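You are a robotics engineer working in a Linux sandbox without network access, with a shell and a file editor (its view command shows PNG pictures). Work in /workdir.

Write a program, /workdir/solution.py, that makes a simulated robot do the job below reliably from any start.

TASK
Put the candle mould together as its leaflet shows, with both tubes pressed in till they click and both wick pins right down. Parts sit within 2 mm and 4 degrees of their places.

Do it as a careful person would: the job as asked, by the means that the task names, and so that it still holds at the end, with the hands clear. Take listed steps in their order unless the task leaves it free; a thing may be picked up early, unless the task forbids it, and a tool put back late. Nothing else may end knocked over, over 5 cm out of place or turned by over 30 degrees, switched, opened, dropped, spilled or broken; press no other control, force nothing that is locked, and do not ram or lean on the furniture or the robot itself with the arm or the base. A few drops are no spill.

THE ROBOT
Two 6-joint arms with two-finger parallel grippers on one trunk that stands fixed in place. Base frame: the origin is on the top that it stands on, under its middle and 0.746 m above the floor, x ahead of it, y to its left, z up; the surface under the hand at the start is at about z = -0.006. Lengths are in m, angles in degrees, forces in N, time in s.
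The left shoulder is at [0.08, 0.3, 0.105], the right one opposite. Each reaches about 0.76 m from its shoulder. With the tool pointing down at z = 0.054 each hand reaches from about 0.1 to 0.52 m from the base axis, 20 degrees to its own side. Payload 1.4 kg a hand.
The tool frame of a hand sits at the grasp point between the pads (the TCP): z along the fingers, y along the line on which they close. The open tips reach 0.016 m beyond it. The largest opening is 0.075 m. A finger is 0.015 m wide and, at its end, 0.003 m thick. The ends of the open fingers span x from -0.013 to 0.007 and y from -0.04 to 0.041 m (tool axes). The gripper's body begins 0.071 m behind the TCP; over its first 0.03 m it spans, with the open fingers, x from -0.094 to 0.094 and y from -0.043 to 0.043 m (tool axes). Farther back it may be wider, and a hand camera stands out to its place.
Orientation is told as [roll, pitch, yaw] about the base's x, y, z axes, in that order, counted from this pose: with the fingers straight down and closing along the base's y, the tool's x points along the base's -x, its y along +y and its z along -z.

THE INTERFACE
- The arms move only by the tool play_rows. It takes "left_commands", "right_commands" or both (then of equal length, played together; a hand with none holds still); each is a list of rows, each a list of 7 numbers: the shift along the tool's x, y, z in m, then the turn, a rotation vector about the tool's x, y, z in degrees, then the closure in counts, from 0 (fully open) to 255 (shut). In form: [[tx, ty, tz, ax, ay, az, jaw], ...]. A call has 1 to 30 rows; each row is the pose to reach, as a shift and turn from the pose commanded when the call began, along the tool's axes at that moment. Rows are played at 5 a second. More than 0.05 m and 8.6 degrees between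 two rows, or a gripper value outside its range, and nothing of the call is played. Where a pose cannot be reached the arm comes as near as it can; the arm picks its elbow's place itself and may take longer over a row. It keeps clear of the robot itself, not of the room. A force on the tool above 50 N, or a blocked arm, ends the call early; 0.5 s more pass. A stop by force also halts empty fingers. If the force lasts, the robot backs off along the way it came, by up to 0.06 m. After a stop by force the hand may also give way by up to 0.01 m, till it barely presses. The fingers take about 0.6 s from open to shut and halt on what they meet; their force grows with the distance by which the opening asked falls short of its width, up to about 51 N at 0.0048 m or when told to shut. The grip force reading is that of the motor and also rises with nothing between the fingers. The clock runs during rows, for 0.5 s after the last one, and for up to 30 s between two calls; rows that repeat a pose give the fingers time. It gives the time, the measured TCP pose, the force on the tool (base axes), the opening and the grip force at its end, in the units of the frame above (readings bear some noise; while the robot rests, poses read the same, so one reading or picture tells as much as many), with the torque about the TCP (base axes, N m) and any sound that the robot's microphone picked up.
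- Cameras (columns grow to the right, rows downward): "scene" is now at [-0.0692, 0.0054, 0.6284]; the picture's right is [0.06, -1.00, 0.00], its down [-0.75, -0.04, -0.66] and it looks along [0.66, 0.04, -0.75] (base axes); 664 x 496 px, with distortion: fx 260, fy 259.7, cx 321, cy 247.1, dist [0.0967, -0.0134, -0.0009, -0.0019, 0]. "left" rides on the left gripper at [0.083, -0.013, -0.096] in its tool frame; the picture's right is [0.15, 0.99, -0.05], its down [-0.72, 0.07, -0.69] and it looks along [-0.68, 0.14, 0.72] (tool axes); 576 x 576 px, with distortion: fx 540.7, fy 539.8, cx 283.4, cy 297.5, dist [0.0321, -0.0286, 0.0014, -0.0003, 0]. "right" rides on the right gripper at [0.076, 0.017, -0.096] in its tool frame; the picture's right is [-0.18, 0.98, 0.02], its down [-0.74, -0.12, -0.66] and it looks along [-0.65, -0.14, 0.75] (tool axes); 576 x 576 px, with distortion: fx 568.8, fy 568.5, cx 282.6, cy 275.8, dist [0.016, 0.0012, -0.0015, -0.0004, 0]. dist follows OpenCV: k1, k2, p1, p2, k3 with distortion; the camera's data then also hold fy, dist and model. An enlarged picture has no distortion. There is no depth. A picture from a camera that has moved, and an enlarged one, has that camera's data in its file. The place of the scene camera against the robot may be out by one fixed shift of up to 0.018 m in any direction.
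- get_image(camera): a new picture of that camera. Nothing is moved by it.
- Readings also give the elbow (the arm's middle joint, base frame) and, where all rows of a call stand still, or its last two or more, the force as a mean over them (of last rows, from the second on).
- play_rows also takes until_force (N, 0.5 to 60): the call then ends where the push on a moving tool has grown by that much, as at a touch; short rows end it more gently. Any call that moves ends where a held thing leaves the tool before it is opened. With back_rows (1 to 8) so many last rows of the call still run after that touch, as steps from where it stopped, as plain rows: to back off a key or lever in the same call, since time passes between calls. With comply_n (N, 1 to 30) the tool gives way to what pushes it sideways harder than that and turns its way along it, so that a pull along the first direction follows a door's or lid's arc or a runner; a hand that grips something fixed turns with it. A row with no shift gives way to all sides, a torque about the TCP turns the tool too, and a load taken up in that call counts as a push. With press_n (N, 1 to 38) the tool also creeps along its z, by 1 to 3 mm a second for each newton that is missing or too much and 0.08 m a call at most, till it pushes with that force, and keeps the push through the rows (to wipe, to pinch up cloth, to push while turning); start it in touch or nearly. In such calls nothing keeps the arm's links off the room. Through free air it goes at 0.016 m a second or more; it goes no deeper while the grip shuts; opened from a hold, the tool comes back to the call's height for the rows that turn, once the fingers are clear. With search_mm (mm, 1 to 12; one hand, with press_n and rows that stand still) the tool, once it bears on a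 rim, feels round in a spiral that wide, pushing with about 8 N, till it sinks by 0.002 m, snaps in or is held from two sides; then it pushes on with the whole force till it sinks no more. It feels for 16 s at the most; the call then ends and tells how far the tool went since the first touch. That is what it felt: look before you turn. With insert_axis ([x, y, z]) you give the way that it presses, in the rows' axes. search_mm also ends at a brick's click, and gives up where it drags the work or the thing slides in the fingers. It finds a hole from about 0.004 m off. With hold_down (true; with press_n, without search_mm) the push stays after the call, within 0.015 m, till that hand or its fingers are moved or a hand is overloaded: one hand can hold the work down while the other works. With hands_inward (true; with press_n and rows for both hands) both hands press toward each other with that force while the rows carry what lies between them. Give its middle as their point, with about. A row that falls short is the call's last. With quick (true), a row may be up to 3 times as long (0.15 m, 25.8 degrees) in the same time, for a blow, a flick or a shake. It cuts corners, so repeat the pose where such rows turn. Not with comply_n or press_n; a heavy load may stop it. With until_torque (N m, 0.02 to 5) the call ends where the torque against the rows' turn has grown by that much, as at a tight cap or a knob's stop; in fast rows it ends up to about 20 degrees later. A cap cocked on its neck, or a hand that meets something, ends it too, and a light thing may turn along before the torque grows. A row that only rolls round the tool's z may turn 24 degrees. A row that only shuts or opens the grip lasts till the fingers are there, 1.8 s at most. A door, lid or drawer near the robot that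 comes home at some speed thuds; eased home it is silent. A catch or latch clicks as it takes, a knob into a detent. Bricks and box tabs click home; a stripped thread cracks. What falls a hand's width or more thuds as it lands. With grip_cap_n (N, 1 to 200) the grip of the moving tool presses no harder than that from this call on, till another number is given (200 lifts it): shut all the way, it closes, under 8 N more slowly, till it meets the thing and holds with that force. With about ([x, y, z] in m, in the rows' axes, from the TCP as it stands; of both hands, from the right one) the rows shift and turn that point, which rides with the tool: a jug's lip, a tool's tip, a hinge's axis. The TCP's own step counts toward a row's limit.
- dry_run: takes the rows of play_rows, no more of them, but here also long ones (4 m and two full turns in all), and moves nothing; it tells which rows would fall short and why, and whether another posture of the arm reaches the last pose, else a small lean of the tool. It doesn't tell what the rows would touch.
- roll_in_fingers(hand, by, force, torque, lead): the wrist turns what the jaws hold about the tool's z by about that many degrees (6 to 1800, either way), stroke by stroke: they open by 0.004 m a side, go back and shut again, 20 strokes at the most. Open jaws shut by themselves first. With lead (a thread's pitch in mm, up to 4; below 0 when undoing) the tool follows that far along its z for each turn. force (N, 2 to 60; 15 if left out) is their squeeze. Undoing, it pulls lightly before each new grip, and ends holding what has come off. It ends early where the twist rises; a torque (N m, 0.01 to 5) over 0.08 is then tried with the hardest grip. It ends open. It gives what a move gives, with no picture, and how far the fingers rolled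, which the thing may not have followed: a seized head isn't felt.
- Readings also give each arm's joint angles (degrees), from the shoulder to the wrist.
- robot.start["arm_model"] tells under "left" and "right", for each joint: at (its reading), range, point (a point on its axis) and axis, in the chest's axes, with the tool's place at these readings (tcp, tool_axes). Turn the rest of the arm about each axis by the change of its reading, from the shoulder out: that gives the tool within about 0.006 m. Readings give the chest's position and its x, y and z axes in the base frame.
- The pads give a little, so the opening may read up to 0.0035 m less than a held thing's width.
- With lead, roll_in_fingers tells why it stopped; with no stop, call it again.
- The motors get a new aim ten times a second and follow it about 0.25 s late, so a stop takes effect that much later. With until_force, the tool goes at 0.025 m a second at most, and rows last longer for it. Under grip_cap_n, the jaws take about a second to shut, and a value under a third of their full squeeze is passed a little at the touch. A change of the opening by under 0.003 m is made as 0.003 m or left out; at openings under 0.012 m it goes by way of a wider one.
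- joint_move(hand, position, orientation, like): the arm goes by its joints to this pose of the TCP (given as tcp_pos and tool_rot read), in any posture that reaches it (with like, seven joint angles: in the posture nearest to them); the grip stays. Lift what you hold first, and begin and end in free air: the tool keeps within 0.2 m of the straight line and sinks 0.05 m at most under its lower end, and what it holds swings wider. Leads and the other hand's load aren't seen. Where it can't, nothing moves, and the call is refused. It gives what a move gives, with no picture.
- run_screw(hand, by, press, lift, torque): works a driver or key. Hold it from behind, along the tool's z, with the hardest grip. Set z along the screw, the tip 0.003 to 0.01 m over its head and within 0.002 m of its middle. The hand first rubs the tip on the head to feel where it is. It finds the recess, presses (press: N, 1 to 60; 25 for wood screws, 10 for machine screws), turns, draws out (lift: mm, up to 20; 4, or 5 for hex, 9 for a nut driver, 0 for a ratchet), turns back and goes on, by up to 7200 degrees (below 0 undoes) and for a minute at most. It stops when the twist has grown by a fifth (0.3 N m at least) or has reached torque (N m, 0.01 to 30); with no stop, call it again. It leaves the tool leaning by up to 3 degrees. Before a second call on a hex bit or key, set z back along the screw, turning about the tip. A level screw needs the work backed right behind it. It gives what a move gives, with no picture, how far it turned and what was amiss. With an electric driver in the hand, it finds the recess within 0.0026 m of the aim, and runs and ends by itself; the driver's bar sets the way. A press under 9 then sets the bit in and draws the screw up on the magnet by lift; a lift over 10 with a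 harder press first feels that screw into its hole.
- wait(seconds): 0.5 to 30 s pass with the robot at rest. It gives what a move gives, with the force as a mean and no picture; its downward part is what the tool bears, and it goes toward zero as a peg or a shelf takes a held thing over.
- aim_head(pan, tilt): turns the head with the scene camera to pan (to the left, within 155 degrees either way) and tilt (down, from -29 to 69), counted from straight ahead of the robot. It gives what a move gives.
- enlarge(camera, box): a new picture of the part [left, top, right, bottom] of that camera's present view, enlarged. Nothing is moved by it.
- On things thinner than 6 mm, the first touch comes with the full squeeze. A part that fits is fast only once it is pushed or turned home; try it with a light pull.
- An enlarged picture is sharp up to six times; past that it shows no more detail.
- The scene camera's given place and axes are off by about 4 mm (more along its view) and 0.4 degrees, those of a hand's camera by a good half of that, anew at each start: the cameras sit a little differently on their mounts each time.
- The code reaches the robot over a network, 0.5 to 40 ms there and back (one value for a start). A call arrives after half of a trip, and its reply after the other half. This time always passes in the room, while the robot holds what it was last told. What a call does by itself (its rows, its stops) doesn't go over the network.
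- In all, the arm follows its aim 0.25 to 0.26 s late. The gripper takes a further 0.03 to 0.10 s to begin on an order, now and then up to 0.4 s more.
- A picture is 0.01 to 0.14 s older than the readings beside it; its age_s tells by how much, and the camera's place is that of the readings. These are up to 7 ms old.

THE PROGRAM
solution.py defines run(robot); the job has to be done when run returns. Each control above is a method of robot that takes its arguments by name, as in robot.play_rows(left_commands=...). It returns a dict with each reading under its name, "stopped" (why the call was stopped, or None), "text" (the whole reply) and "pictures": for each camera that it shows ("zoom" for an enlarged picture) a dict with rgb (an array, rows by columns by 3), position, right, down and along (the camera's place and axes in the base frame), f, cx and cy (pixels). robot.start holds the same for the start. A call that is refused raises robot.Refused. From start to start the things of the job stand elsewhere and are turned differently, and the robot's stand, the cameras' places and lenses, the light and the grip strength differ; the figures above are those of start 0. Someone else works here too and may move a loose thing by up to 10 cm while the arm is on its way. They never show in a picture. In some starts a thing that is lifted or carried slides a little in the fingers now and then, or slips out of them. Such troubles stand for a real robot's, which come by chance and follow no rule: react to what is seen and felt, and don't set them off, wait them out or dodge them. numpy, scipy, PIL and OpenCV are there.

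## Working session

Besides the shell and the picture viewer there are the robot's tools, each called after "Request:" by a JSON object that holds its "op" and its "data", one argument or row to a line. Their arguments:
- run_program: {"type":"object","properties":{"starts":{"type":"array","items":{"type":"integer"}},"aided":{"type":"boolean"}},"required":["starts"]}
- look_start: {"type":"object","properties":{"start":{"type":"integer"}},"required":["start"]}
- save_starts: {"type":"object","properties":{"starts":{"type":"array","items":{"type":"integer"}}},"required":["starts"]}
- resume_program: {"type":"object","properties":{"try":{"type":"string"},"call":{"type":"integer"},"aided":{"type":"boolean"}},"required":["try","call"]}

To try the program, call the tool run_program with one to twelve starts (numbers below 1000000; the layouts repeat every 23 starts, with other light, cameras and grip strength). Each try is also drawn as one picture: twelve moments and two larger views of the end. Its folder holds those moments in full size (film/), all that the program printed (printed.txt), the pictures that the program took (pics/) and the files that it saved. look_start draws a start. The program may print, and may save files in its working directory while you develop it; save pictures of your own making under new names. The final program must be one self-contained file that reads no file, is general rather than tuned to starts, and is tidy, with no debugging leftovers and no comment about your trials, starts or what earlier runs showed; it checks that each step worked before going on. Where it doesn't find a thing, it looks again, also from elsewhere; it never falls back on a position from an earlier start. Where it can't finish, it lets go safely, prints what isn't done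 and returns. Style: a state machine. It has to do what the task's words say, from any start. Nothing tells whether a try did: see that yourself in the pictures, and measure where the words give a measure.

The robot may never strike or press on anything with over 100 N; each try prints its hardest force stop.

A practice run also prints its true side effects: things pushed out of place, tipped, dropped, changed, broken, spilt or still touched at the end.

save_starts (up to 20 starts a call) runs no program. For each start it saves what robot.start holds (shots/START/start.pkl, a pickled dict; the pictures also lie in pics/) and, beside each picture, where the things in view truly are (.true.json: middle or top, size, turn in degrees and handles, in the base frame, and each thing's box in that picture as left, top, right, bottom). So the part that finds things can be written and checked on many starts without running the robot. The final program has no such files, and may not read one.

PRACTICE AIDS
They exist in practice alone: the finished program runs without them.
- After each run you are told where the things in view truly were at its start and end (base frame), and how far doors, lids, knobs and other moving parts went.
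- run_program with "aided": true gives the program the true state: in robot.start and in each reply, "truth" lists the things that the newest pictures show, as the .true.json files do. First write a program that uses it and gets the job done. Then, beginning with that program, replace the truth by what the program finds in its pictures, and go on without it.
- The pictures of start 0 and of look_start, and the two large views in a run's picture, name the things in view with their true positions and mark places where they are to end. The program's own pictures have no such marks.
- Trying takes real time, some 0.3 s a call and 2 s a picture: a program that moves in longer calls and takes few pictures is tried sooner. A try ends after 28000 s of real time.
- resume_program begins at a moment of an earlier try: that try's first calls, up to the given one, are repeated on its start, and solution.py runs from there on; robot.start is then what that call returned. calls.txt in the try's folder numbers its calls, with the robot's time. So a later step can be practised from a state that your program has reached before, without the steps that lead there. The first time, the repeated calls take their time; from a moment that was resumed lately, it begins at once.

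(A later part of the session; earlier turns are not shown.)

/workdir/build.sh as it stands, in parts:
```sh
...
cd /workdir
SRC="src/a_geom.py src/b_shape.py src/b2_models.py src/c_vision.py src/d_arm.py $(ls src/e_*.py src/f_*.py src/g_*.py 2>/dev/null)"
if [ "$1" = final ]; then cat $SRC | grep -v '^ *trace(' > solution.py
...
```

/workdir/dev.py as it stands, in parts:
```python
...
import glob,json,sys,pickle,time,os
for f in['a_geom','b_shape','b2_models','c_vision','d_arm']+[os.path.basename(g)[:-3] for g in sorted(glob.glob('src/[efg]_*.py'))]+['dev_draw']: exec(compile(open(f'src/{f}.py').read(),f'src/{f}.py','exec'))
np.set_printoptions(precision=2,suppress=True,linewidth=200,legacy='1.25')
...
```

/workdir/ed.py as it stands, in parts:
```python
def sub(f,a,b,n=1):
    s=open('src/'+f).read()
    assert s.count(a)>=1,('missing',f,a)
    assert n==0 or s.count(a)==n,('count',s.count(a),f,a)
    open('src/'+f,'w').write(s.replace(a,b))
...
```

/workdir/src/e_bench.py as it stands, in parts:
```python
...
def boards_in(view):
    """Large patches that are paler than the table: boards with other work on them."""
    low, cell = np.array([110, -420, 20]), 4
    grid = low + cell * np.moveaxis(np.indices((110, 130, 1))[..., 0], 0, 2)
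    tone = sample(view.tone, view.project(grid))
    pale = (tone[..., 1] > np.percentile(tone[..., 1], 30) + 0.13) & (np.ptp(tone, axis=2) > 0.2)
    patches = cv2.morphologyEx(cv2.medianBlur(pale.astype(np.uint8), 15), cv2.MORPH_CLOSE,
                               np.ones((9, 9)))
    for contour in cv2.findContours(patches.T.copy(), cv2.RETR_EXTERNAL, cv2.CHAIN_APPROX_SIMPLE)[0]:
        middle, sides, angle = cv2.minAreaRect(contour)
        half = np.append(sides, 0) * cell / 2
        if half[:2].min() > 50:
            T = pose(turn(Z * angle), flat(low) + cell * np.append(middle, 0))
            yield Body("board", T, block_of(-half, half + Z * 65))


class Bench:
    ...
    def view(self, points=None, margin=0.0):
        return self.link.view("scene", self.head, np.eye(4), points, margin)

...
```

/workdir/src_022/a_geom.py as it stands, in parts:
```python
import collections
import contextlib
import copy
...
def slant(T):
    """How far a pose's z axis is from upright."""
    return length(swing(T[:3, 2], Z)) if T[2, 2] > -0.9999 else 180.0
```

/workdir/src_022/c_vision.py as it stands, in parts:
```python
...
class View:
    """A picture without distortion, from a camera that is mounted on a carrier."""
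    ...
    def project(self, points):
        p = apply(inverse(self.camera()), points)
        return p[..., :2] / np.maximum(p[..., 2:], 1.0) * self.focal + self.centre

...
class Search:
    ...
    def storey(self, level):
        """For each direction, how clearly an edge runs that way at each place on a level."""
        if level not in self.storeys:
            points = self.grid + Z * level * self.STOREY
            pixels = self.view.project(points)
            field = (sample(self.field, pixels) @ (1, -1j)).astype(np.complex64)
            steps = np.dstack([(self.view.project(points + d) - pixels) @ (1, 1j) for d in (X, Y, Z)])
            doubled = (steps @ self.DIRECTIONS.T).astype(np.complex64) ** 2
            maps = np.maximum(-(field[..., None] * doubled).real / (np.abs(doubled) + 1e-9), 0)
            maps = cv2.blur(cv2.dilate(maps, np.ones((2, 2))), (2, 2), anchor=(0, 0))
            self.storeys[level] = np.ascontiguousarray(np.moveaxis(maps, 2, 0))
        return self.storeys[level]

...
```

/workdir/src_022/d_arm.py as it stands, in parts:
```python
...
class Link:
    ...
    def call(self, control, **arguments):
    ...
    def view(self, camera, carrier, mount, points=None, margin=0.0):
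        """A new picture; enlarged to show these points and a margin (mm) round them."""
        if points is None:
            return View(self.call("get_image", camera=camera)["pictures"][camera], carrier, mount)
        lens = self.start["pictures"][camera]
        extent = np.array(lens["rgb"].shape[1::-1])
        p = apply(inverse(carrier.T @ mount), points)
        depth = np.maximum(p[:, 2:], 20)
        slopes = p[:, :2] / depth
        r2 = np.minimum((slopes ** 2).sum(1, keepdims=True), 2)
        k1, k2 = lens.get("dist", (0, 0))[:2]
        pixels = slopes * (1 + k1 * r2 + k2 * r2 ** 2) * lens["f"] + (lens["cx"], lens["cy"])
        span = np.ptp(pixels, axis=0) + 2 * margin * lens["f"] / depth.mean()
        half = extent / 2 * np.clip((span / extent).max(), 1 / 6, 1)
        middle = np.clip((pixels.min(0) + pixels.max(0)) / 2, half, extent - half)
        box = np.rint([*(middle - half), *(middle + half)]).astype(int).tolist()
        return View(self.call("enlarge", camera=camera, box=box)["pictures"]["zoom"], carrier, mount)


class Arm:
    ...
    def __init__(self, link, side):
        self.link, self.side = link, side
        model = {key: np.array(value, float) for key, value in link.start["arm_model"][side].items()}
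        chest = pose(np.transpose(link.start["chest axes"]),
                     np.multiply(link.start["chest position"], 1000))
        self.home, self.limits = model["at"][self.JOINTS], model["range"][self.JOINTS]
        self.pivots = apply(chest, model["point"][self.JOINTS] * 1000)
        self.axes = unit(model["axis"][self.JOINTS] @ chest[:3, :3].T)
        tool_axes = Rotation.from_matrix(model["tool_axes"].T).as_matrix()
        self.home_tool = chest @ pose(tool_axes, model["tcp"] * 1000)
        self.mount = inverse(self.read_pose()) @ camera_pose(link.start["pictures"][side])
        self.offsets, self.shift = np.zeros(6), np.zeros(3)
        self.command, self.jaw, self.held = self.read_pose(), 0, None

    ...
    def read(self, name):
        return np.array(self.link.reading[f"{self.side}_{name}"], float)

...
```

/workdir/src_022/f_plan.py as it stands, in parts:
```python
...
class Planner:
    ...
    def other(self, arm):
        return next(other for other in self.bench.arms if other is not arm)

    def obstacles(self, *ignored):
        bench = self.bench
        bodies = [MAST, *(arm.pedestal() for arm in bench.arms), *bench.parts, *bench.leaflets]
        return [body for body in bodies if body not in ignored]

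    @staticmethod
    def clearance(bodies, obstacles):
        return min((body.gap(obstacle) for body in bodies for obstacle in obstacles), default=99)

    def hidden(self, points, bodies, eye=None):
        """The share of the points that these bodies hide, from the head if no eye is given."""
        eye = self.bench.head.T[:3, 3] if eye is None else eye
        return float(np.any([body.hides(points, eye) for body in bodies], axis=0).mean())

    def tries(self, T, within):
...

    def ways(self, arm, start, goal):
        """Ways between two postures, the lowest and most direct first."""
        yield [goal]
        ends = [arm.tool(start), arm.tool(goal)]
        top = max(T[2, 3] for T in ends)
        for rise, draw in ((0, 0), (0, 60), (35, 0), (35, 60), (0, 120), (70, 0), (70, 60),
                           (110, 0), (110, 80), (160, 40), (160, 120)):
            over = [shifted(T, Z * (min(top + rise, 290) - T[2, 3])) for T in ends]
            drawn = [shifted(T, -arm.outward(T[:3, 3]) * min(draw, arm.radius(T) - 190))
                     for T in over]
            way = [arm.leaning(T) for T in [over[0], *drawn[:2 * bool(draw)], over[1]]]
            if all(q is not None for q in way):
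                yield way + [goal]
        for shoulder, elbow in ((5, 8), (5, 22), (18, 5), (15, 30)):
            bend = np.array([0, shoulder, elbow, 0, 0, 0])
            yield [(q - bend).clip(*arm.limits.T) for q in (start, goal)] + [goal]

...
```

```bash
cd /workdir && cat sim.py
```

```text
# offline kinematic harness: python3 sim.py FIRST LAST [seed]  (seed>0: one part moved <=10cm)
exec(open('dev.py').read().split('if __name__')[0])
NAMES={'candle mould foot':'foot','copper pouring pan':'pan','wooden wick bridge':'bridge','wick pin':'pin','tin mould tube':'tube','wick pin block':'block'}
LOG=[];VERB=int(os.environ.get('V',0))
def trace(*a,**k):
    LOG.append(a)
    if VERB and not str(a[0]).startswith(' '): print(*a)
def world(n):
    th={}
    for c in('scene','left','right'):
        for t in json.load(open(f'shots/{n}/pics/000_{c}.true.json'))['things']: th[t['name'],tuple(t['centre'])]=t
    th=list(th.values());foot=[t for t in th if t['name']=='candle mould foot'][0]
    z0=foot['foot_top_z'][0]*1000;size=max(foot['size'])*1000/150
    parts=[];leaf=[];clutter=[]
    for t in th:
        c=np.array(t['centre'])*1000;s=np.array(t['size'])*1000;k=NAMES.get(t['name']);yaw=t['yaw']
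        c[2]=t['foot_top_z'][0]*1000-z0
        if k:
            if s[1]>s[0]+5:yaw+=90
            parts.append(Body(k,pose(turn(Z*yaw),c),SHAPES[k],size))
        elif 'leaflet' in t['name']:
            if s[0]>s[1]:yaw+=90
            if np.cos(np.radians(yaw))<0:yaw+=180
            b=Body('leaflet',pose(turn(Z*yaw),c-heading(yaw)*90),leaflet_shape(max(s[:2])+10))
            (leaf if abs(c[1])<520 else clutter).append(b)
        else: clutter.append(Body(t['name'],pose(turn(Z*yaw),c),block_of((-s[0]/2,-s[1]/2,0),(s[0]/2,s[1]/2,s[2]))))
    return parts,leaf,clutter,z0
class Fake:
    class Refused(Exception):pass
    def __init__(s,n): s.start=pickle.load(open(f'shots/{n}/start.pkl','rb'));s.r={k:v for k,v in s.start.items() if k!='pictures'};s.rows=0;s.worst={}
    def bind(s,job,clutter):
        s.job=job;s.clutter=clutter;s.cmd={a.side:a.read_pose() for a in job.arms};s.q={a.side:a.joints() for a in job.arms}
    def play_rows(s,**k):
        for arm in s.job.arms:
            rows=k.get(arm.side+'_commands');d=arm.side
            if not rows:continue
            assert len(rows)<=30
            base=s.cmd[d];text='';inhand=inverse(arm.tool())@arm.held.T if arm.held else None
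            for i,row in enumerate(rows):
                T=base@pose(turn(row[3:6]),np.array(row[:3])*1000);a=apart(T,s.cmd[d])
                if a[0]>50 or a[1]>8.6: raise s.Refused('row too long %s'%(a,))
                q,ok=arm.solve(T,s.q[d]);s.cmd[d]=T;s.rows+=1
                if not ok or (q<arm.limits[:,0]-.5).any() or (q>arm.limits[:,1]+.5).any():text='out of reach';q=q.clip(*arm.limits.T)
                e=q-s.q[d];s.q[d]=s.q[d]+np.sign(e)*np.maximum(np.abs(e)-arm.TRAIL,0)
                if np.abs(e).max()>1 and i%2:
                    B=arm.bodies(s.q[d])+([arm.held.at(arm.tool(s.q[d])@inhand)] if arm.held else [])
                    for o in s.clutter+s.job.bench.leaflets+s.job.planner.other(arm).bodies():
                        g=min(b.gap(o) for b in B)
                        if g<s.worst.get(o.kind,(15,))[0]:s.worst[o.kind]=(round(g),STATE[0])
            w=75*(1-rows[-1][6]/255)
            if s.job.hold and w<1:w=s.job.hold.width*s.job.part.size
            T=arm.forward(s.q[d])[0];s.r=dict(s.r)
            s.r.update({d+'_tcp_pos':T[:3,3]/1000,d+'_tool_rot':Rotation.from_matrix(T[:3,:3]@FINGERS_DOWN).as_euler('xyz',degrees=True),d+'_joint angles':np.insert(s.q[d],2,0),d+'_width':w/1000,'text':text,'stopped':None})
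        return s.r
STATE=[''];Job.PATIENCE=3
def simulate(n,seed=0):
    LOG.clear();parts,leaf,clutter,z0=world(n);rng=np.random.default_rng([n,seed]);note=''
    robot=Fake(n);job=Job(robot);robot.bind(job,clutter);b=job.bench
    for a in job.arms:a.find_mount=lambda p:None
    if seed:
        p=rng.choice([p for p in parts if p.kind!='pin']);group=[p]+[q for q in parts if p.kind=='block' and q.kind=='pin' and q.gap(p)<0];T0=[g.T for g in group]
        for _ in range(200):
            d=heading(rng.uniform(0,360))*rng.uniform(40,100);a=rng.uniform(-20,20)
            for g,T in zip(group,T0):g.T=shifted(turned(T,Z*a,T0[0][:3,3]),d)
            if p.T[0,3]>140 and all(p.gap(o)>8 and length(p.middle()-o.middle())>30 for o in parts+leaf+clutter if o not in group):break
        else:
            for g,T in zip(group,T0):g.T=T
        note='%s->(%d,%d)'%(p.kind,*p.T[:2,3])
    def resurvey():
        p=job.part
        if p and p not in b.parts:
            m=flat(p.middle());o=[r.T for f in (0,1)[p.kind=='pin':1+(p.kind in LYING)] for r in rests(p.kind,p.size,f)]
            if p.kind in ROUND:T=min(o,key=lambda T:length(T[:3,2]-p.T[:3,2]))
            else:T=min([L for T in o for L in likenesses(p.kind,T)],key=lambda T:apart(T,p.T)[1])
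            p.T=shifted(T,m-flat(p.at(T).middle()));b.parts.append(p)
    def first_look():
        b.head=Body('head',pose(p=(-66,20,620-z0)));b.leaflets=leaf;b.parts=list(parts)
        b.boards=[Body('board',c.T,block_of(c.shape.low,flat(c.shape.high)+Z*65)) for c in clutter if c.kind=='peg board']
        for a in job.arms:a.shift=np.array([0,0,-z0]);a.offsets=rng.normal(size=6)*(.5,.5,.5,2,2,2)
    b.first_look=first_look;b.survey=resurvey;b.track=lambda *a,**k:True;b.confirm=lambda *a,**k:True;b.glance=lambda:None;b.spots=[flat(p.middle()) for p in parts if p.kind!='foot']
    def sight(part,*a,**k):
        if part is job.arm.held and not hasattr(part,'slid'):
            part.slid=1;T=job.arm.tool();part.T=turned(part.T,T[:3,1]*rng.normal()*(2.5 if part.kind=='pin' else 1.5),apply(T,PINCH))
        return 0.0
    job.sight=sight
    def calibrate():
        for arm in job.arms:
            for q in job.planner.tour(arm,4):job.planner.travel(arm,q,margin=45)
            job.planner.travel(arm,arm.parked(),margin=45)
        return job.choose
    def press():
        job.arm.glide(job.over_seat(0));job.clicked.append(job.part);return job.release
    rel=job.release
    def release():
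        job.part.T=job.home(job.part,job.place);job.arm.held=None;return rel()
    job.calibrate=calibrate if os.environ.get('TOUR') else job.choose;job.press=press;job.release=release
    globals()['JOB']=job
    t=time.time();import io,contextlib
    with contextlib.redirect_stdout(sys.stdout if VERB else io.StringIO()): job.run()
    o=[]
    for l in LOG:
        if l[0]=='chosen':o.append('%s%s c%.1f t%d'%(l[1][:2]+l[1][-1]*(l[1][-1] in'!_'),l[2][0].upper(),l[3],l[4]))
        if l[0]=='SETBACK':
            x='[%s]'%str(l[1])[4:30];o.append('[]' if x in o else x)
        if l[0]=='post' and l[1] is None:o.append('NOPOST')
        if l[0]=='rest':o.append('[rest %d]'%l[3])
    ok=not job.undone()
    print(n,seed,note,'ok' if ok else 'FAIL','%ds'%(time.time()-t),robot.rows,robot.worst or '',*(o if not ok or any(x[0] in'[N' for x in o) or os.environ.get('ALL') else []),flush=True)
_tr=trace
def trace(*a,**k):
    if a[0]=='==':STATE[0]=a[1]+(':'+JOB.part.kind if 'JOB' in globals() and JOB.part else '')
    _tr(*a,**k)
if __name__=='__main__':
    from multiprocessing import Pool
    a=[int(x) for x in sys.argv[1:]];seeds=range(a[2],a[-1]+1) if len(a)>2 else [0]
    jobs=[(n,s) for s in seeds for n in range(a[0],a[1]+1)]
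    if len(jobs)==1:simulate(*jobs[0])
    else:
        with Pool(2) as p:p.starmap(simulate,jobs,1)
```

```bash
cd /workdir && python3 - <<'EOF'
from ed import *
sub('c_vision.py','''            steps = np.dstack([(self.view.project(points + d) - pixels) @ (1, 1j) for d in (X, Y, Z)])
''','''            steps = np.dstack([(self.view.project(points + axis) - pixels) @ (1, 1j)
                               for axis in (X, Y, Z)])
''')
sub('d_arm.py','''        return View(self.call("enlarge", camera=camera, box=box)["pictures"]["zoom"], carrier, mount)
''','''        reply = self.call("enlarge", camera=camera, box=box)
        return View(reply["pictures"]["zoom"], carrier, mount)
''')
sub('d_arm.py','''        model = {key: np.array(value, float) for key, value in link.start["arm_model"][side].items()}
''','''        model = {key: np.array(value, float)
                 for key, value in link.start["arm_model"][side].items()}
''')
sub('e_bench.py','''                               np.ones((9, 9)))
    for contour in cv2.findContours(patches.T.copy(), cv2''','''                               np.ones((9, 9))).T.copy()
    for contour in cv2.findContours(patches, cv2''')
sub('a_geom.py','''import collections
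''','''"""Puts the candle mould together: two tubes, the pan, the bridge and two wick pins.

The parts are found by fitting models of their edges to the cameras' pictures. The arms are
calibrated against those parts, and each part is steered into its seat by sight: the head, the
working hand and the free hand all watch it. The state machine is the class Job, at the end.
"""

import collections
''')
sub('a_geom.py','''if T[2, 2] > -0.9999 else 180.0
''','''if T[2, 2] > -0.9999 else 180.0

''')
s=open('sim.py').read().replace("b.glance=lambda:None;","b.glance=lambda:None;b.doubt=lambda p:None;");open('sim.py','w').write(s)
EOF
cat > lint.py <<'EOF'
import ast,re,sys
src=open('solution.py').read();t=ast.parse(src);L=src.split('\n')
for i,l in enumerate(L):
    if len(l)>100: print('long',i+1)
    if l!=l.rstrip(): print('trailing',i+1)
    if re.match(r'(def|class|@|# -----)',l) and not re.match(r'(@|#)',L[i-1]) and not(L[i-1]==L[i-2]=='' and L[i-3]!=''): print('blank',i+1,l[:30])
loads={n.id for n in ast.walk(t) if isinstance(n,ast.Name) and isinstance(n.ctx,ast.Load)}
attrs={n.attr for n in ast.walk(t) if isinstance(n,ast.Attribute) and isinstance(n.ctx,ast.Load)}
for n in ast.walk(t):
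    if isinstance(n,(ast.FunctionDef,ast.ClassDef)) and n.name not in loads|attrs and not n.name.startswith('__'): print('unused def',n.name)
    if isinstance(n,ast.Attribute) and isinstance(n.ctx,ast.Store) and n.attr not in attrs: print('unused attr',n.attr)
    if isinstance(n,ast.FunctionDef):
        l={m.id for m in ast.walk(n) if isinstance(m,ast.Name) and isinstance(m.ctx,ast.Load)}
        st={m.id for m in ast.walk(n) if isinstance(m,ast.Name) and isinstance(m.ctx,ast.Store)}|{a.arg for a in n.args.args}
        u=st-l-{'_'}
        if u: print('unused in',n.name,u)
for n in t.body:
    if isinstance(n,ast.Assign):
        for m in ast.walk(n):
            if isinstance(m,ast.Name) and isinstance(m.ctx,ast.Store) and m.id not in loads: print('unused global',m.id)
    if isinstance(n,(ast.Import,ast.ImportFrom)):
        for a in n.names:
            if (a.asname or a.name) not in loads: print('unused import',a.name)
print('trace' in src, len(L))
EOF
./build.sh final; python3 lint.py; (OMP_NUM_THREADS=1 timeout 560 python3 sim.py 0 17 2>&1 | cut -c1-200)
```

```text
blank 28 def unit(v):
blank 113 def box_solid(low, high, round
blank 334 class Body:
blank 737 # ----------------------------
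blank 741 class Setback(Exception):
blank 1040 # ----------------------------
unused in ways {'self'}
False 2148
1 0  ok 45s 1410 
0 0  ok 52s 1459 
3 0  ok 48s 1461 
2 0  ok 62s 1444 
4 0  ok 46s 1480 
5 0  ok 51s 1486 
6 0  ok 49s 1471 
7 0  ok 45s 1375 
8 0  ok 48s 1413 
9 0  ok 49s 1415 
10 0  ok 44s 1467 
11 0  ok 44s 1448 
12 0  ok 48s 1453 
13 0  ok 48s 1428 
14 0  ok 48s 1417 
15 0  ok 44s 1470 
16 0  ok 41s 1410 
17 0  ok 41s 1426 
```

```bash
cd /workdir && python3 - <<'EOF'
from ed import *
import glob
sub('f_plan.py','''    def ways(self, arm, start, goal):''','''    @staticmethod
    def ways(arm, start, goal):''')
for f in ['a_geom','b_shape','b2_models','c_vision','d_arm','e_bench','f_plan','g_job']:
    s=open(f'src/{f}.py').read().strip('\n')+'\n'
    open(f'src/{f}.py','w').write(('' if f=='a_geom' else '\n\n')+s)
EOF
./build.sh final; python3 lint.py; ./build.sh; rm -rf src_023; cp -r src src_023; OMP_NUM_THREADS=1 timeout 560 python3 sim.py 18 22 2>&1 | cut -c1-200
```

```text
blank 28 def unit(v):
blank 113 def box_solid(low, high, round
blank 334 class Body:
blank 742 class Setback(Exception):
False 2149
18 0  ok 39s 1446 
19 0  ok 40s 1399 
20 0  ok 41s 1447 
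21 0  ok 43s 1404 {'minute wheel': (14, 'grasp:bridge')}
22 0  ok 37s 1418 
```

Request:
{"op": "run_program", "data": {
  "starts": [207,208,209,210,211,212,213,214,223,226,228,229]
}}

```text
start 207: the program ran to its end; ended at 854 s after 573 calls; force stops 0; side effects: none; picture: runs/023_start207/film.png
truly, at the start (base frame, m): candle mould foot middle [0.3, 0.073, 0.007], turned -85.0 degrees; copper pouring pan middle [0.413, 0.263, 0.005], turned -92.0 degrees; wooden wick bridge middle [0.364, -0.043, 0.003], turned 6.0 degrees; wick pin middle [0.387, 0.099, 0.056], turned -62.0 degrees; wick pin middle [0.409, 0.062, 0.056], turned -62.0 degrees; tin mould tube middle [0.295, 0.278, 0.032], turned -72.0 degrees; tin mould tube middle [0.196, 0.169, 0.032], turned -89.0 degrees; small wheel middle [0.397, -0.266, 0.034], turned -83.0 degrees; blue steel anchor middle [0.488, -0.253, 0.031], turned -83.0 degrees; peg board middle [0.378, -0.217, 0.01], turned -83.0 degrees; minute wheel middle [0.385, -0.166, 0.034], turned -83.0 degrees; great wheel middle [0.287, -0.228, 0.034], turned -83.0 degrees; clock back plate middle [0.384, -0.431, 0.058], turned -83.0 degrees; escape wheel middle [0.477, -0.157, 0.034], turned -83.0 degrees; candle mould leaflet middle [0.575, 0.206, 0.117], turned -79.0 degrees; wick pin block middle [0.399, 0.081, 0.013], turned 28.0 degrees
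truly, at the end (base frame, m): candle mould foot middle [0.3, 0.073, 0.007], turned -85.0 degrees; copper pouring pan middle [0.299, 0.072, 0.088], turned -85.0 degrees; wooden wick bridge middle [0.299, 0.072, 0.094], turned -85.0 degrees; wick pin middle [0.297, 0.104, 0.065], turned -115.0 degrees; wick pin middle [0.302, 0.041, 0.065], turned -98.0 degrees; tin mould tube middle [0.303, 0.041, 0.046], turned -113.0 degrees; tin mould tube middle [0.297, 0.105, 0.046], turned -120.0 degrees; clock back plate middle [0.384, -0.431, 0.058], turned -83.0 degrees; great wheel middle [0.287, -0.228, 0.034], turned -83.0 degrees; small wheel middle [0.397, -0.266, 0.034], turned -83.0 degrees; peg board middle [0.378, -0.217, 0.01], turned -83.0 degrees; clock dial middle [0.48, -0.603, 0.0], turned -70.0 degrees; minute wheel middle [0.385, -0.166, 0.034], turned -83.0 degrees; blue steel anchor middle [0.488, -0.253, 0.031], turned -83.0 degrees; escape wheel middle [0.477, -0.157, 0.034], turned -83.0 degrees
Setback in carry: the left arm was stopped: stopped in row 5 (left hand): the held thing left the tool; the commanded pose is now the measured one
Setback in set_down: the left arm was stopped: stopped in row 13 (left hand): the held thing left the tool; the commanded pose is now the measured one
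The candle mould is put together.

start 208: the program ran to its end; ended at 654 s after 429 calls; force stops 0; side effects: none; picture: runs/023_start208/film.png
truly, at the start (base frame, m): candle mould foot middle [0.269, 0.12, 0.01], turned -115.0 degrees; copper pouring pan middle [0.418, 0.293, 0.008], turned -85.0 degrees; wooden wick bridge middle [0.295, -0.034, 0.006], turned -6.0 degrees; wick pin middle [0.403, 0.124, 0.066], turned -49.0 degrees; wick pin middle [0.438, 0.084, 0.066], turned -49.0 degrees; tin mould tube middle [0.329, 0.242, 0.039], turned -89.0 degrees; tin mould tube middle [0.331, 0.348, 0.039], turned -78.0 degrees; small wheel middle [0.399, -0.24, 0.035], turned -83.0 degrees; blue steel anchor middle [0.489, -0.227, 0.033], turned -83.0 degrees; clock back plate middle [0.4, -0.396, 0.051], turned -83.0 degrees; peg board middle [0.38, -0.192, 0.012], turned -83.0 degrees; great wheel middle [0.29, -0.203, 0.035], turned -83.0 degrees; minute wheel middle [0.386, -0.141, 0.035], turned -83.0 degrees; escape wheel middle [0.477, -0.132, 0.035], turned -83.0 degrees; wick pin block middle [0.421, 0.106, 0.017], turned 41.0 degrees; clockwork leaflet middle [0.666, -0.364, 0.132], turned -83.0 degrees
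truly, at the end (base frame, m): candle mould foot middle [0.269, 0.12, 0.01], turned -115.0 degrees; copper pouring pan middle [0.269, 0.12, 0.101], turned -115.0 degrees; wooden wick bridge middle [0.269, 0.12, 0.109], turned -114.0 degrees; wick pin middle [0.254, 0.088, 0.076], turned -134.0 degrees; wick pin middle [0.284, 0.153, 0.076], turned -43.0 degrees; tin mould tube middle [0.284, 0.153, 0.054], turned -97.0 degrees; tin mould tube middle [0.254, 0.087, 0.054], turned -117.0 degrees; clock back plate middle [0.4, -0.396, 0.051], turned -83.0 degrees; small wheel middle [0.399, -0.24, 0.035], turned -83.0 degrees; great wheel middle [0.29, -0.203, 0.035], turned -83.0 degrees; clock dial middle [0.477, -0.568, 0.001], turned -113.0 degrees; peg board middle [0.38, -0.192, 0.012], turned -83.0 degrees; blue steel anchor middle [0.489, -0.227, 0.033], turned -83.0 degrees; minute wheel middle [0.386, -0.141, 0.035], turned -83.0 degrees; clock front plate middle [0.47, -0.725, 0.017], turned -83.0 degrees; plate rest middle [0.47, -0.725, 0.003], turned -83.0 degrees
The candle mould is put together.

start 209: the program ran to its end; ended at 660 s after 418 calls; force stops 0; side effects: none; picture: runs/023_start209/film.png
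truly, at the start (base frame, m): candle mould foot middle [0.233, 0.084, 0.01], turned -103.0 degrees; copper pouring pan middle [0.431, 0.231, 0.008], turned -101.0 degrees; wooden wick bridge middle [0.298, -0.082, 0.006], turned -31.0 degrees; wick pin middle [0.377, 0.113, 0.065], turned -104.0 degrees; wick pin middle [0.367, 0.065, 0.065], turned -104.0 degrees; tin mould tube middle [0.246, 0.249, 0.039], turned -94.0 degrees; tin mould tube middle [0.294, 0.328, 0.039], turned -125.0 degrees; blue steel anchor middle [0.388, -0.289, 0.034], turned -95.0 degrees; escape wheel middle [0.396, -0.194, 0.036], turned -95.0 degrees; small wheel middle [0.298, -0.283, 0.036], turned -95.0 degrees; minute wheel middle [0.306, -0.184, 0.036], turned -95.0 degrees; peg board middle [0.289, -0.233, 0.012], turned -95.0 degrees; clockwork leaflet middle [0.535, -0.459, 0.133], turned -95.0 degrees; clock back plate middle [0.281, -0.437, 0.056], turned -93.0 degrees; wick pin block middle [0.373, 0.088, 0.017], turned -14.0 degrees; great wheel middle [0.2, -0.225, 0.036], turned -95.0 degrees
truly, at the end (base frame, m): candle mould foot middle [0.233, 0.084, 0.01], turned -103.0 degrees; copper pouring pan middle [0.232, 0.084, 0.099], turned 77.0 degrees; wooden wick bridge middle [0.232, 0.085, 0.106], turned -103.0 degrees; wick pin middle [0.24, 0.119, 0.074], turned -101.0 degrees; wick pin middle [0.224, 0.05, 0.074], turned -71.0 degrees; tin mould tube middle [0.225, 0.05, 0.053], turned -135.0 degrees; tin mould tube middle [0.24, 0.119, 0.053], turned -153.0 degrees; clock back plate middle [0.281, -0.437, 0.056], turned -93.0 degrees; small wheel middle [0.298, -0.283, 0.036], turned -95.0 degrees; blue steel anchor middle [0.388, -0.289, 0.034], turned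 -95.0 degrees; clock dial middle [0.315, -0.624, 0.002], turned -48.0 degrees; clockwork leaflet middle [0.535, -0.459, 0.133], turned -95.0 degrees; great wheel middle [0.2, -0.225, 0.036], turned -95.0 degrees; peg board middle [0.289, -0.233, 0.012], turned -95.0 degrees; minute wheel middle [0.306, -0.184, 0.036], turned -95.0 degrees; escape wheel middle [0.396, -0.194, 0.036], turned -95.0 degrees
The candle mould is put together.

start 210: the program ran to its end; ended at 716 s after 448 calls; force stops 0; side effects: none; picture: runs/023_start210/film.png
truly, at the start (base frame, m): candle mould foot middle [0.307, 0.062, 0.007], turned -86.0 degrees; copper pouring pan middle [0.438, 0.125, 0.006], turned -137.0 degrees; wooden wick bridge middle [0.251, -0.107, 0.004], turned -4.0 degrees; wick pin middle [0.439, -0.003, 0.058], turned -78.0 degrees; wick pin middle [0.445, -0.049, 0.058], turned -85.0 degrees; tin mould tube middle [0.198, 0.212, 0.034], turned -58.0 degrees; tin mould tube middle [0.314, 0.266, 0.034], turned -126.0 degrees; small wheel middle [0.368, -0.282, 0.03], turned -90.0 degrees; blue steel anchor middle [0.448, -0.28, 0.031], turned -90.0 degrees; peg board middle [0.356, -0.238, 0.009], turned -90.0 degrees; minute wheel middle [0.368, -0.194, 0.03], turned -90.0 degrees; escape wheel middle [0.449, -0.195, 0.03], turned -90.0 degrees; great wheel middle [0.276, -0.238, 0.03], turned -90.0 degrees; clock back plate middle [0.315, -0.45, 0.05], turned -85.0 degrees; clockwork leaflet middle [0.59, -0.477, 0.121], turned -93.0 degrees; wick pin block middle [0.443, -0.027, 0.014], turned 5.0 degrees
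truly, at the end (base frame, m): candle mould foot middle [0.307, 0.062, 0.007], turned -86.0 degrees; copper pouring pan middle [0.308, 0.062, 0.09], turned 94.0 degrees; wooden wick bridge middle [0.308, 0.062, 0.097], turned -86.0 degrees; wick pin middle [0.31, 0.03, 0.067], turned -162.0 degrees; wick pin middle [0.305, 0.095, 0.067], turned -124.0 degrees; tin mould tube middle [0.309, 0.03, 0.047], turned -119.0 degrees; tin mould tube middle [0.305, 0.095, 0.047], turned -152.0 degrees; clock back plate middle [0.315, -0.45, 0.05], turned -85.0 degrees; small wheel middle [0.368, -0.282, 0.03], turned -90.0 degrees; great wheel middle [0.276, -0.238, 0.03], turned -90.0 degrees; peg board middle [0.356, -0.238, 0.009], turned -90.0 degrees; blue steel anchor middle [0.448, -0.28, 0.031], turned -90.0 degrees; minute wheel middle [0.368, -0.194, 0.03], turned -90.0 degrees; clock dial middle [0.391, -0.672, 0.001], turned -56.0 degrees; clockwork leaflet middle [0.59, -0.477, 0.121], turned -93.0 degrees; escape wheel middle [0.449, -0.195, 0.03], turned -90.0 degrees
Setback in grasp: the left hand doesn't see the tube
The candle mould is put together.

start 211: the program ran to its end; ended at 723 s after 496 calls; force stops 0; side effects: none; picture: runs/023_start211/film.png
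truly, at the start (base frame, m): candle mould foot middle [0.339, 0.05, 0.01], turned -75.0 degrees; copper pouring pan middle [0.471, 0.198, 0.008], turned -92.0 degrees; wooden wick bridge middle [0.212, -0.085, 0.006], turned -12.0 degrees; wick pin middle [0.447, -0.014, 0.066], turned -103.0 degrees; wick pin middle [0.436, -0.066, 0.066], turned -103.0 degrees; tin mould tube middle [0.227, 0.136, 0.04], turned -125.0 degrees; tin mould tube middle [0.35, 0.306, 0.04], turned -83.0 degrees; blue steel anchor middle [0.39, -0.33, 0.032], turned -100.0 degrees; escape wheel middle [0.406, -0.244, 0.032], turned -100.0 degrees; small wheel middle [0.309, -0.317, 0.032], turned -100.0 degrees; minute wheel middle [0.324, -0.228, 0.032], turned -100.0 degrees; peg board middle [0.305, -0.271, 0.011], turned -100.0 degrees; great wheel middle [0.224, -0.257, 0.032], turned -100.0 degrees; clock back plate middle [0.305, -0.473, 0.052], turned -101.0 degrees; clockwork leaflet middle [0.53, -0.518, 0.124], turned -100.0 degrees; wick pin block middle [0.444, -0.038, 0.018], turned -13.0 degrees
truly, at the end (base frame, m): candle mould foot middle [0.339, 0.05, 0.01], turned -75.0 degrees; copper pouring pan middle [0.339, 0.05, 0.102], turned -75.0 degrees; wooden wick bridge middle [0.339, 0.049, 0.109], turned -75.0 degrees; wick pin middle [0.348, 0.014, 0.076], turned -177.0 degrees; wick pin middle [0.33, 0.084, 0.076], turned -134.0 degrees; tin mould tube middle [0.348, 0.015, 0.054], turned -148.0 degrees; tin mould tube middle [0.33, 0.084, 0.054], turned -111.0 degrees; clock back plate middle [0.305, -0.473, 0.052], turned -101.0 degrees; small wheel middle [0.309, -0.317, 0.032], turned -100.0 degrees; blue steel anchor middle [0.39, -0.33, 0.032],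 turned -100.0 degrees; great wheel middle [0.224, -0.257, 0.032], turned -100.0 degrees; peg board middle [0.305, -0.271, 0.011], turned -100.0 degrees; minute wheel middle [0.324, -0.228, 0.032], turned -100.0 degrees; clock dial middle [0.303, -0.657, 0.002], turned -127.0 degrees; clockwork leaflet middle [0.53, -0.518, 0.124], turned -100.0 degrees; escape wheel middle [0.406, -0.244, 0.032], turned -100.0 degrees
The candle mould is put together.

start 212: the program ran to its end; ended at 654 s after 406 calls; force stops 0; side effects: none; picture: runs/023_start212/film.png
truly, at the start (base frame, m): candle mould foot middle [0.27, 0.039, 0.012], turned -115.0 degrees; copper pouring pan middle [0.475, 0.189, 0.01], turned -83.0 degrees; wooden wick bridge middle [0.222, -0.083, 0.008], turned -10.0 degrees; wick pin middle [0.429, 0.037, 0.063], turned -77.0 degrees; wick pin middle [0.44, -0.006, 0.063], turned -77.0 degrees; tin mould tube middle [0.263, 0.172, 0.038], turned -51.0 degrees; tin mould tube middle [0.376, 0.195, 0.038], turned -116.0 degrees; blue steel anchor middle [0.411, -0.336, 0.034], turned -96.0 degrees; escape wheel middle [0.42, -0.251, 0.034], turned -96.0 degrees; small wheel middle [0.33, -0.329, 0.034], turned -96.0 degrees; minute wheel middle [0.339, -0.241, 0.034], turned -96.0 degrees; peg board middle [0.324, -0.284, 0.013], turned -96.0 degrees; great wheel middle [0.244, -0.276, 0.034], turned -96.0 degrees; clock back plate middle [0.26, -0.5, 0.059], turned -79.0 degrees; clockwork leaflet middle [0.565, -0.515, 0.13], turned -96.0 degrees; wick pin block middle [0.435, 0.016, 0.018], turned 13.0 degrees
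truly, at the end (base frame, m): candle mould foot middle [0.27, 0.039, 0.012], turned -115.0 degrees; copper pouring pan middle [0.269, 0.039, 0.095], turned -115.0 degrees; wooden wick bridge middle [0.27, 0.039, 0.102], turned 65.0 degrees; wick pin middle [0.284, 0.069, 0.072], turned -43.0 degrees; wick pin middle [0.256, 0.009, 0.072], turned -42.0 degrees; tin mould tube middle [0.256, 0.009, 0.052], turned -60.0 degrees; tin mould tube middle [0.284, 0.069, 0.052], turned -126.0 degrees; clock back plate middle [0.26, -0.5, 0.059], turned -79.0 degrees; small wheel middle [0.33, -0.329, 0.034], turned -96.0 degrees; great wheel middle [0.244, -0.276, 0.034], turned -96.0 degrees; blue steel anchor middle [0.411, -0.336, 0.034], turned -96.0 degrees; peg board middle [0.324, -0.284, 0.013], turned -96.0 degrees; minute wheel middle [0.339, -0.241, 0.034], turned -96.0 degrees; clock dial middle [0.332, -0.658, 0.004], turned -107.0 degrees; escape wheel middle [0.42, -0.251, 0.034], turned -96.0 degrees; clockwork leaflet middle [0.565, -0.515, 0.13], turned -96.0 degrees
The candle mould is put together.

start 213: the program ran to its end; ended at 751 s after 479 calls; force stops 0; side effects: none; picture: runs/023_start213/film.png
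truly, at the start (base frame, m): candle mould foot middle [0.258, 0.09, 0.012], turned -94.0 degrees; copper pouring pan middle [0.376, 0.187, 0.01], turned -101.0 degrees; wooden wick bridge middle [0.256, -0.073, 0.008], turned 17.0 degrees; wick pin middle [0.386, 0.043, 0.061], turned -75.0 degrees; wick pin middle [0.399, 0.002, 0.061], turned -75.0 degrees; tin mould tube middle [0.232, 0.198, 0.038], turned -92.0 degrees; tin mould tube middle [0.393, 0.31, 0.038], turned -62.0 degrees; blue steel anchor middle [0.393, -0.287, 0.035], turned -98.0 degrees; small wheel middle [0.313, -0.278, 0.035], turned -98.0 degrees; escape wheel middle [0.405, -0.202, 0.035], turned -98.0 degrees; minute wheel middle [0.325, -0.19, 0.035], turned -98.0 degrees; peg board middle [0.308, -0.232, 0.014], turned -98.0 degrees; great wheel middle [0.228, -0.222, 0.035], turned -98.0 degrees; clockwork leaflet middle [0.557, -0.441, 0.131], turned -92.0 degrees; clock back plate middle [0.288, -0.447, 0.057], turned -82.0 degrees; candle mould leaflet middle [0.568, 0.145, 0.131], turned -92.0 degrees
truly, at the end (base frame, m): candle mould foot middle [0.258, 0.09, 0.012], turned -94.0 degrees; copper pouring pan middle [0.258, 0.09, 0.092], turned -94.0 degrees; wooden wick bridge middle [0.258, 0.09, 0.099], turned -94.0 degrees; wick pin middle [0.26, 0.122, 0.07], turned -123.0 degrees; wick pin middle [0.256, 0.059, 0.07], turned -139.0 degrees; tin mould tube middle [0.256, 0.059, 0.051], turned -108.0 degrees; tin mould tube middle [0.26, 0.122, 0.051], turned -70.0 degrees; clock back plate middle [0.288, -0.447, 0.057], turned -82.0 degrees; small wheel middle [0.313, -0.278, 0.035], turned -98.0 degrees; clock dial middle [0.334, -0.608, 0.005], turned -114.0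 degrees; blue steel anchor middle [0.393, -0.287, 0.035], turned -98.0 degrees; great wheel middle [0.228, -0.222, 0.035], turned -98.0 degrees; peg board middle [0.308, -0.232, 0.014], turned -98.0 degrees; minute wheel middle [0.325, -0.19, 0.035], turned -98.0 degrees; clockwork leaflet middle [0.557, -0.441, 0.131], turned -92.0 degrees; escape wheel middle [0.405, -0.202, 0.035], turned -98.0 degrees
Setback in inspect: the tube hasn't clicked
The candle mould is put together.

start 214: the program ran to its end; ended at 396 s after 321 calls; force stops 0; side effects: none; picture: runs/023_start214/film.png
truly, at the start (base frame, m): candle mould foot middle [0.313, 0.09, 0.004], turned -47.0 degrees; copper pouring pan middle [0.461, 0.251, 0.002], turned -121.0 degrees; wooden wick bridge middle [0.258, -0.082, 0.0], turned -48.0 degrees; wick pin middle [0.435, 0.062, 0.055], turned -77.0 degrees; wick pin middle [0.448, 0.018, 0.055], turned -77.0 degrees; tin mould tube middle [0.428, 0.157, 0.03], turned -106.0 degrees; tin mould tube middle [0.231, 0.294, 0.03], turned -96.0 degrees; blue steel anchor middle [0.432, -0.294, 0.029], turned -92.0 degrees; small wheel middle [0.347, -0.293, 0.029], turned -92.0 degrees; escape wheel middle [0.437, -0.204, 0.029], turned -92.0 degrees; minute wheel middle [0.35, -0.199, 0.029], turned -92.0 degrees; peg board middle [0.336, -0.245, 0.006], turned -92.0 degrees; great wheel middle [0.251, -0.242, 0.029], turned -92.0 degrees; clock back plate middle [0.288, -0.444, 0.046], turned -95.0 degrees; clockwork leaflet middle [0.591, -0.453, 0.126], turned -91.0 degrees; wick pin block middle [0.44, 0.041, 0.011], turned 13.0 degrees
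truly, at the end (base frame, m): candle mould foot middle [0.313, 0.09, 0.004], turned -47.0 degrees; copper pouring pan middle [0.461, 0.251, 0.002], turned -121.0 degrees; wooden wick bridge middle [0.258, -0.082, 0.0], turned -48.0 degrees; wick pin middle [0.435, 0.062, 0.055], turned -77.0 degrees; wick pin middle [0.448, 0.018, 0.055], turned -77.0 degrees; tin mould tube middle [0.291, 0.114, 0.044], turned -110.0 degrees; tin mould tube middle [0.145, 0.301, 0.03], turned -96.0 degrees; clock back plate middle [0.288, -0.444, 0.046], turned -95.0 degrees; small wheel middle [0.347, -0.293, 0.029], turned -92.0 degrees; great wheel middle [0.251, -0.242, 0.029], turned -92.0 degrees; blue steel anchor middle [0.432, -0.294, 0.029], turned -92.0 degrees; clock dial middle [0.361, -0.641, -0.003], turned -44.0 degrees; peg board middle [0.336, -0.245, 0.006], turned -92.0 degrees; minute wheel middle [0.35, -0.199, 0.029], turned -92.0 degrees; clockwork leaflet middle [0.591, -0.453, 0.126], turned -91.0 degrees; escape wheel middle [0.437, -0.204, 0.029], turned -92.0 degrees
Setback in grasp: the left hand doesn't see the tube
Setback in lift: the tube isn't where it was
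Setback in grasp: the left hand doesn't see the tube
Setback in grasp: the left hand doesn't see the tube
Setback in grasp: the left hand doesn't see the tube
Setback in grasp: the left hand doesn't see the tube
Setback in grasp: the left hand doesn't see the tube
Setback in grasp: the left hand doesn't see the tube
Setback in grasp: the left hand doesn't see the tube
Setback in choose: no tube can be taken
Setback in grasp: the left hand doesn't see the tube
Setback in grasp: the left hand doesn't see the tube
Setback in grasp: the left hand doesn't see the tube
Not done: 1 of 2 tube seats still to fill.
Not done: 1 of 1 pan seats still to fill.
Not done: 1 of 1 bridge seats still to fill.
Not done: 2 of 2 pin seats still to fill.

start 223: the program ran to its end; ended at 655 s after 428 calls; force stops 0; side effects: none; picture: runs/023_start223/film.png
truly, at the start (base frame, m): candle mould foot middle [0.283, 0.099, 0.009], turned -73.0 degrees; copper pouring pan middle [0.467, 0.265, 0.007], turned -110.0 degrees; wooden wick bridge middle [0.282, -0.041, 0.005], turned -36.0 degrees; wick pin middle [0.442, 0.069, 0.062], turned -108.0 degrees; wick pin middle [0.425, 0.024, 0.062], turned -113.0 degrees; tin mould tube middle [0.267, 0.244, 0.037], turned -139.0 degrees; tin mould tube middle [0.217, 0.35, 0.037], turned -73.0 degrees; blue steel anchor middle [0.392, -0.274, 0.031], turned -95.0 degrees; small wheel middle [0.311, -0.269, 0.031], turned -95.0 degrees; escape wheel middle [0.4, -0.189, 0.031], turned -95.0 degrees; minute wheel middle [0.319, -0.181, 0.031], turned -95.0 degrees; peg board middle [0.304, -0.224, 0.011], turned -95.0 degrees; clockwork leaflet middle [0.549, -0.451, 0.122], turned -95.0 degrees; great wheel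 middle [0.224, -0.217, 0.031], turned -95.0 degrees; clock back plate middle [0.24, -0.417, 0.052], turned -92.0 degrees; wick pin block middle [0.434, 0.045, 0.016], turned -23.0 degrees
truly, at the end (base frame, m): candle mould foot middle [0.283, 0.099, 0.009], turned -73.0 degrees; copper pouring pan middle [0.283, 0.1, 0.095], turned 106.0 degrees; wooden wick bridge middle [0.283, 0.1, 0.102], turned -74.0 degrees; wick pin middle [0.293, 0.067, 0.072], turned -169.0 degrees; wick pin middle [0.273, 0.132, 0.071], turned -157.0 degrees; tin mould tube middle [0.274, 0.132, 0.051], turned -147.0 degrees; tin mould tube middle [0.293, 0.067, 0.051], turned -178.0 degrees; clock back plate middle [0.24, -0.417, 0.052], turned -92.0 degrees; small wheel middle [0.311, -0.269, 0.031], turned -95.0 degrees; clock dial middle [0.301, -0.632, 0.002], turned -87.0 degrees; blue steel anchor middle [0.392, -0.274, 0.031], turned -95.0 degrees; great wheel middle [0.224, -0.217, 0.031], turned -95.0 degrees; peg board middle [0.304, -0.224, 0.011], turned -95.0 degrees; clockwork leaflet middle [0.549, -0.451, 0.122], turned -95.0 degrees; minute wheel middle [0.319, -0.181, 0.031], turned -95.0 degrees; escape wheel middle [0.4, -0.189, 0.031], turned -95.0 degrees
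The candle mould is put together.

start 226: the program ran to its end; ended at 634 s after 431 calls; force stops 0; side effects: none; picture: runs/023_start226/film.png
truly, at the start (base frame, m): candle mould foot middle [0.282, 0.058, 0.012], turned -103.0 degrees; copper pouring pan middle [0.438, 0.268, 0.01], turned -70.0 degrees; wooden wick bridge middle [0.231, -0.093, 0.008], turned 7.0 degrees; wick pin middle [0.436, 0.096, 0.066], turned -84.0 degrees; wick pin middle [0.441, 0.046, 0.066], turned -84.0 degrees; tin mould tube middle [0.353, 0.214, 0.04], turned -73.0 degrees; tin mould tube middle [0.272, 0.231, 0.04], turned -108.0 degrees; blue steel anchor middle [0.397, -0.295, 0.039], turned -96.0 degrees; small wheel middle [0.309, -0.288, 0.037], turned -96.0 degrees; escape wheel middle [0.408, -0.203, 0.037], turned -96.0 degrees; minute wheel middle [0.32, -0.191, 0.037], turned -96.0 degrees; peg board middle [0.302, -0.238, 0.015], turned -96.0 degrees; great wheel middle [0.215, -0.229, 0.037], turned -96.0 degrees; clockwork leaflet middle [0.542, -0.47, 0.137], turned -96.0 degrees; clock back plate middle [0.255, -0.454, 0.058], turned -89.0 degrees; wick pin block middle [0.436, 0.071, 0.019], turned 6.0 degrees
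truly, at the end (base frame, m): candle mould foot middle [0.282, 0.058, 0.012], turned -103.0 degrees; copper pouring pan middle [0.283, 0.058, 0.099], turned -103.0 degrees; wooden wick bridge middle [0.231, -0.093, 0.008], turned 7.0 degrees; wick pin middle [0.436, 0.096, 0.066], turned -84.0 degrees; wick pin middle [0.441, 0.046, 0.066], turned -84.0 degrees; tin mould tube middle [0.274, 0.024, 0.054], turned -105.0 degrees; tin mould tube middle [0.29, 0.091, 0.054], turned -122.0 degrees; clock back plate middle [0.255, -0.454, 0.058], turned -89.0 degrees; small wheel middle [0.309, -0.288, 0.037], turned -96.0 degrees; blue steel anchor middle [0.397, -0.295, 0.039], turned -96.0 degrees; great wheel middle [0.215, -0.229, 0.037], turned -96.0 degrees; clockwork leaflet middle [0.542, -0.47, 0.137], turned -96.0 degrees; peg board middle [0.302, -0.238, 0.015], turned -96.0 degrees; clock dial middle [0.34, -0.659, 0.005], turned -99.0 degrees; minute wheel middle [0.32, -0.191, 0.037], turned -96.0 degrees; escape wheel middle [0.408, -0.203, 0.037], turned -96.0 degrees
Setback in choose: no bridge can be taken
Setback in choose: no bridge can be taken
Setback in choose: no bridge can be taken
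Setback in choose: no bridge can be taken
Setback in choose: no bridge can be taken
Not done: 1 of 1 bridge seats still to fill.
Not done: 2 of 2 pin seats still to fill.

start 228: the program ran to its end; ended at 683 s after 435 calls; force stops 0; side effects: none; picture: runs/023_start228/film.png
truly, at the start (base frame, m): candle mould foot middle [0.228, 0.093, 0.007], turned -81.0 degrees; copper pouring pan middle [0.382, 0.227, 0.005], turned -57.0 degrees; wooden wick bridge middle [0.309, -0.074, 0.003], turned 9.0 degrees; wick pin middle [0.381, 0.103, 0.06], turned -122.0 degrees; wick pin middle [0.355, 0.061, 0.06], turned -122.0 degrees; tin mould tube middle [0.205, 0.28, 0.034], turned -115.0 degrees; tin mould tube middle [0.364, 0.373, 0.034], turned -61.0 degrees; small wheel middle [0.358, -0.246, 0.031], turned -84.0 degrees; blue steel anchor middle [0.442, -0.235, 0.031], turned -84.0 degrees; clock back plate middle [0.383, -0.41, 0.052], turned -79.0 degrees; peg board middle [0.342, -0.201, 0.009], turned -84.0 degrees; escape wheel middle [0.434, -0.146, 0.031], turned -84.0 degrees; minute wheel middle [0.349, -0.153, 0.031], turned -84.0 degrees; great wheel middle [0.258, -0.21, 0.031], turned -84.0 degrees; candle mould leaflet middle [0.56, 0.147, 0.123], turned -86.0 degrees; wick pin block middle [0.366, 0.083, 0.014], turned -32.0 degrees
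truly, at the end (base frame, m): candle mould foot middle [0.228, 0.093, 0.007], turned -81.0 degrees; copper pouring pan middle [0.228, 0.094, 0.093], turned -81.0 degrees; wooden wick bridge middle [0.228, 0.094, 0.1], turned -81.0 degrees; wick pin middle [0.223, 0.127, 0.069], turned 171.0 degrees; wick pin middle [0.233, 0.06, 0.069], turned -174.0 degrees; tin mould tube middle [0.223, 0.126, 0.048], turned -138.0 degrees; tin mould tube middle [0.234, 0.059, 0.048], turned -149.0 degrees; clock back plate middle [0.383, -0.41, 0.052], turned -79.0 degrees; small wheel middle [0.358, -0.246, 0.031], turned -84.0 degrees; clock dial middle [0.445, -0.569, -0.001], turned -50.0 degrees; great wheel middle [0.258, -0.21, 0.031], turned -84.0 degrees; blue steel anchor middle [0.442, -0.235, 0.031], turned -84.0 degrees; peg board middle [0.342, -0.201, 0.009], turned -84.0 degrees; minute wheel middle [0.349, -0.153, 0.031], turned -84.0 degrees; clockwork leaflet middle [0.625, -0.377, 0.123], turned -84.0 degrees; escape wheel middle [0.434, -0.146, 0.031], turned -84.0 degrees
The candle mould is put together.

start 229: the program ran to its end; ended at 711 s after 471 calls; force stops 0; side effects: none; picture: runs/023_start229/film.png
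truly, at the start (base frame, m): candle mould foot middle [0.348, 0.078, 0.007], turned -84.0 degrees; copper pouring pan middle [0.415, 0.263, 0.005], turned -81.0 degrees; wooden wick bridge middle [0.326, -0.102, 0.003], turned 13.0 degrees; wick pin middle [0.484, 0.048, 0.061], turned -87.0 degrees; wick pin middle [0.487, -0.003, 0.061], turned -87.0 degrees; tin mould tube middle [0.278, 0.225, 0.035], turned -63.0 degrees; tin mould tube middle [0.34, 0.309, 0.035], turned -67.0 degrees; small wheel middle [0.37, -0.293, 0.031], turned -91.0 degrees; blue steel anchor middle [0.457, -0.292, 0.029], turned -91.0 degrees; minute wheel middle [0.371, -0.198, 0.031], turned -91.0 degrees; peg board middle [0.358, -0.245, 0.009], turned -91.0 degrees; escape wheel middle [0.458, -0.201, 0.031], turned -91.0 degrees; great wheel middle [0.272, -0.244, 0.031], turned -91.0 degrees; clock back plate middle [0.35, -0.45, 0.052], turned -91.0 degrees; clockwork leaflet middle [0.619, -0.453, 0.128], turned -91.0 degrees; candle mould leaflet middle [0.631, 0.117, 0.128], turned -90.0 degrees
truly, at the end (base frame, m): candle mould foot middle [0.348, 0.078, 0.007], turned -84.0 degrees; copper pouring pan middle [0.347, 0.078, 0.095], turned -84.0 degrees; wooden wick bridge middle [0.348, 0.078, 0.102], turned -84.0 degrees; wick pin middle [0.344, 0.113, 0.07], turned -142.0 degrees; wick pin middle [0.351, 0.044, 0.07], turned -140.0 degrees; tin mould tube middle [0.344, 0.112, 0.049], turned -68.0 degrees; tin mould tube middle [0.351, 0.044, 0.049], turned -109.0 degrees; clock back plate middle [0.35, -0.45, 0.052], turned -91.0 degrees; small wheel middle [0.37, -0.293, 0.031], turned -91.0 degrees; great wheel middle [0.272, -0.244, 0.031], turned -91.0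 degrees; peg board middle [0.358, -0.245, 0.009], turned -91.0 degrees; blue steel anchor middle [0.457, -0.292, 0.029], turned -91.0 degrees; clock dial middle [0.417, -0.64, -0.001], turned -125.0 degrees; minute wheel middle [0.371, -0.198, 0.031], turned -91.0 degrees; escape wheel middle [0.458, -0.201, 0.031], turned -91.0 degrees; clockwork leaflet middle [0.619, -0.453, 0.128], turned -91.0 degrees
Setback in grasp: the left hand doesn't get to the pin
The candle mould is put together.
```

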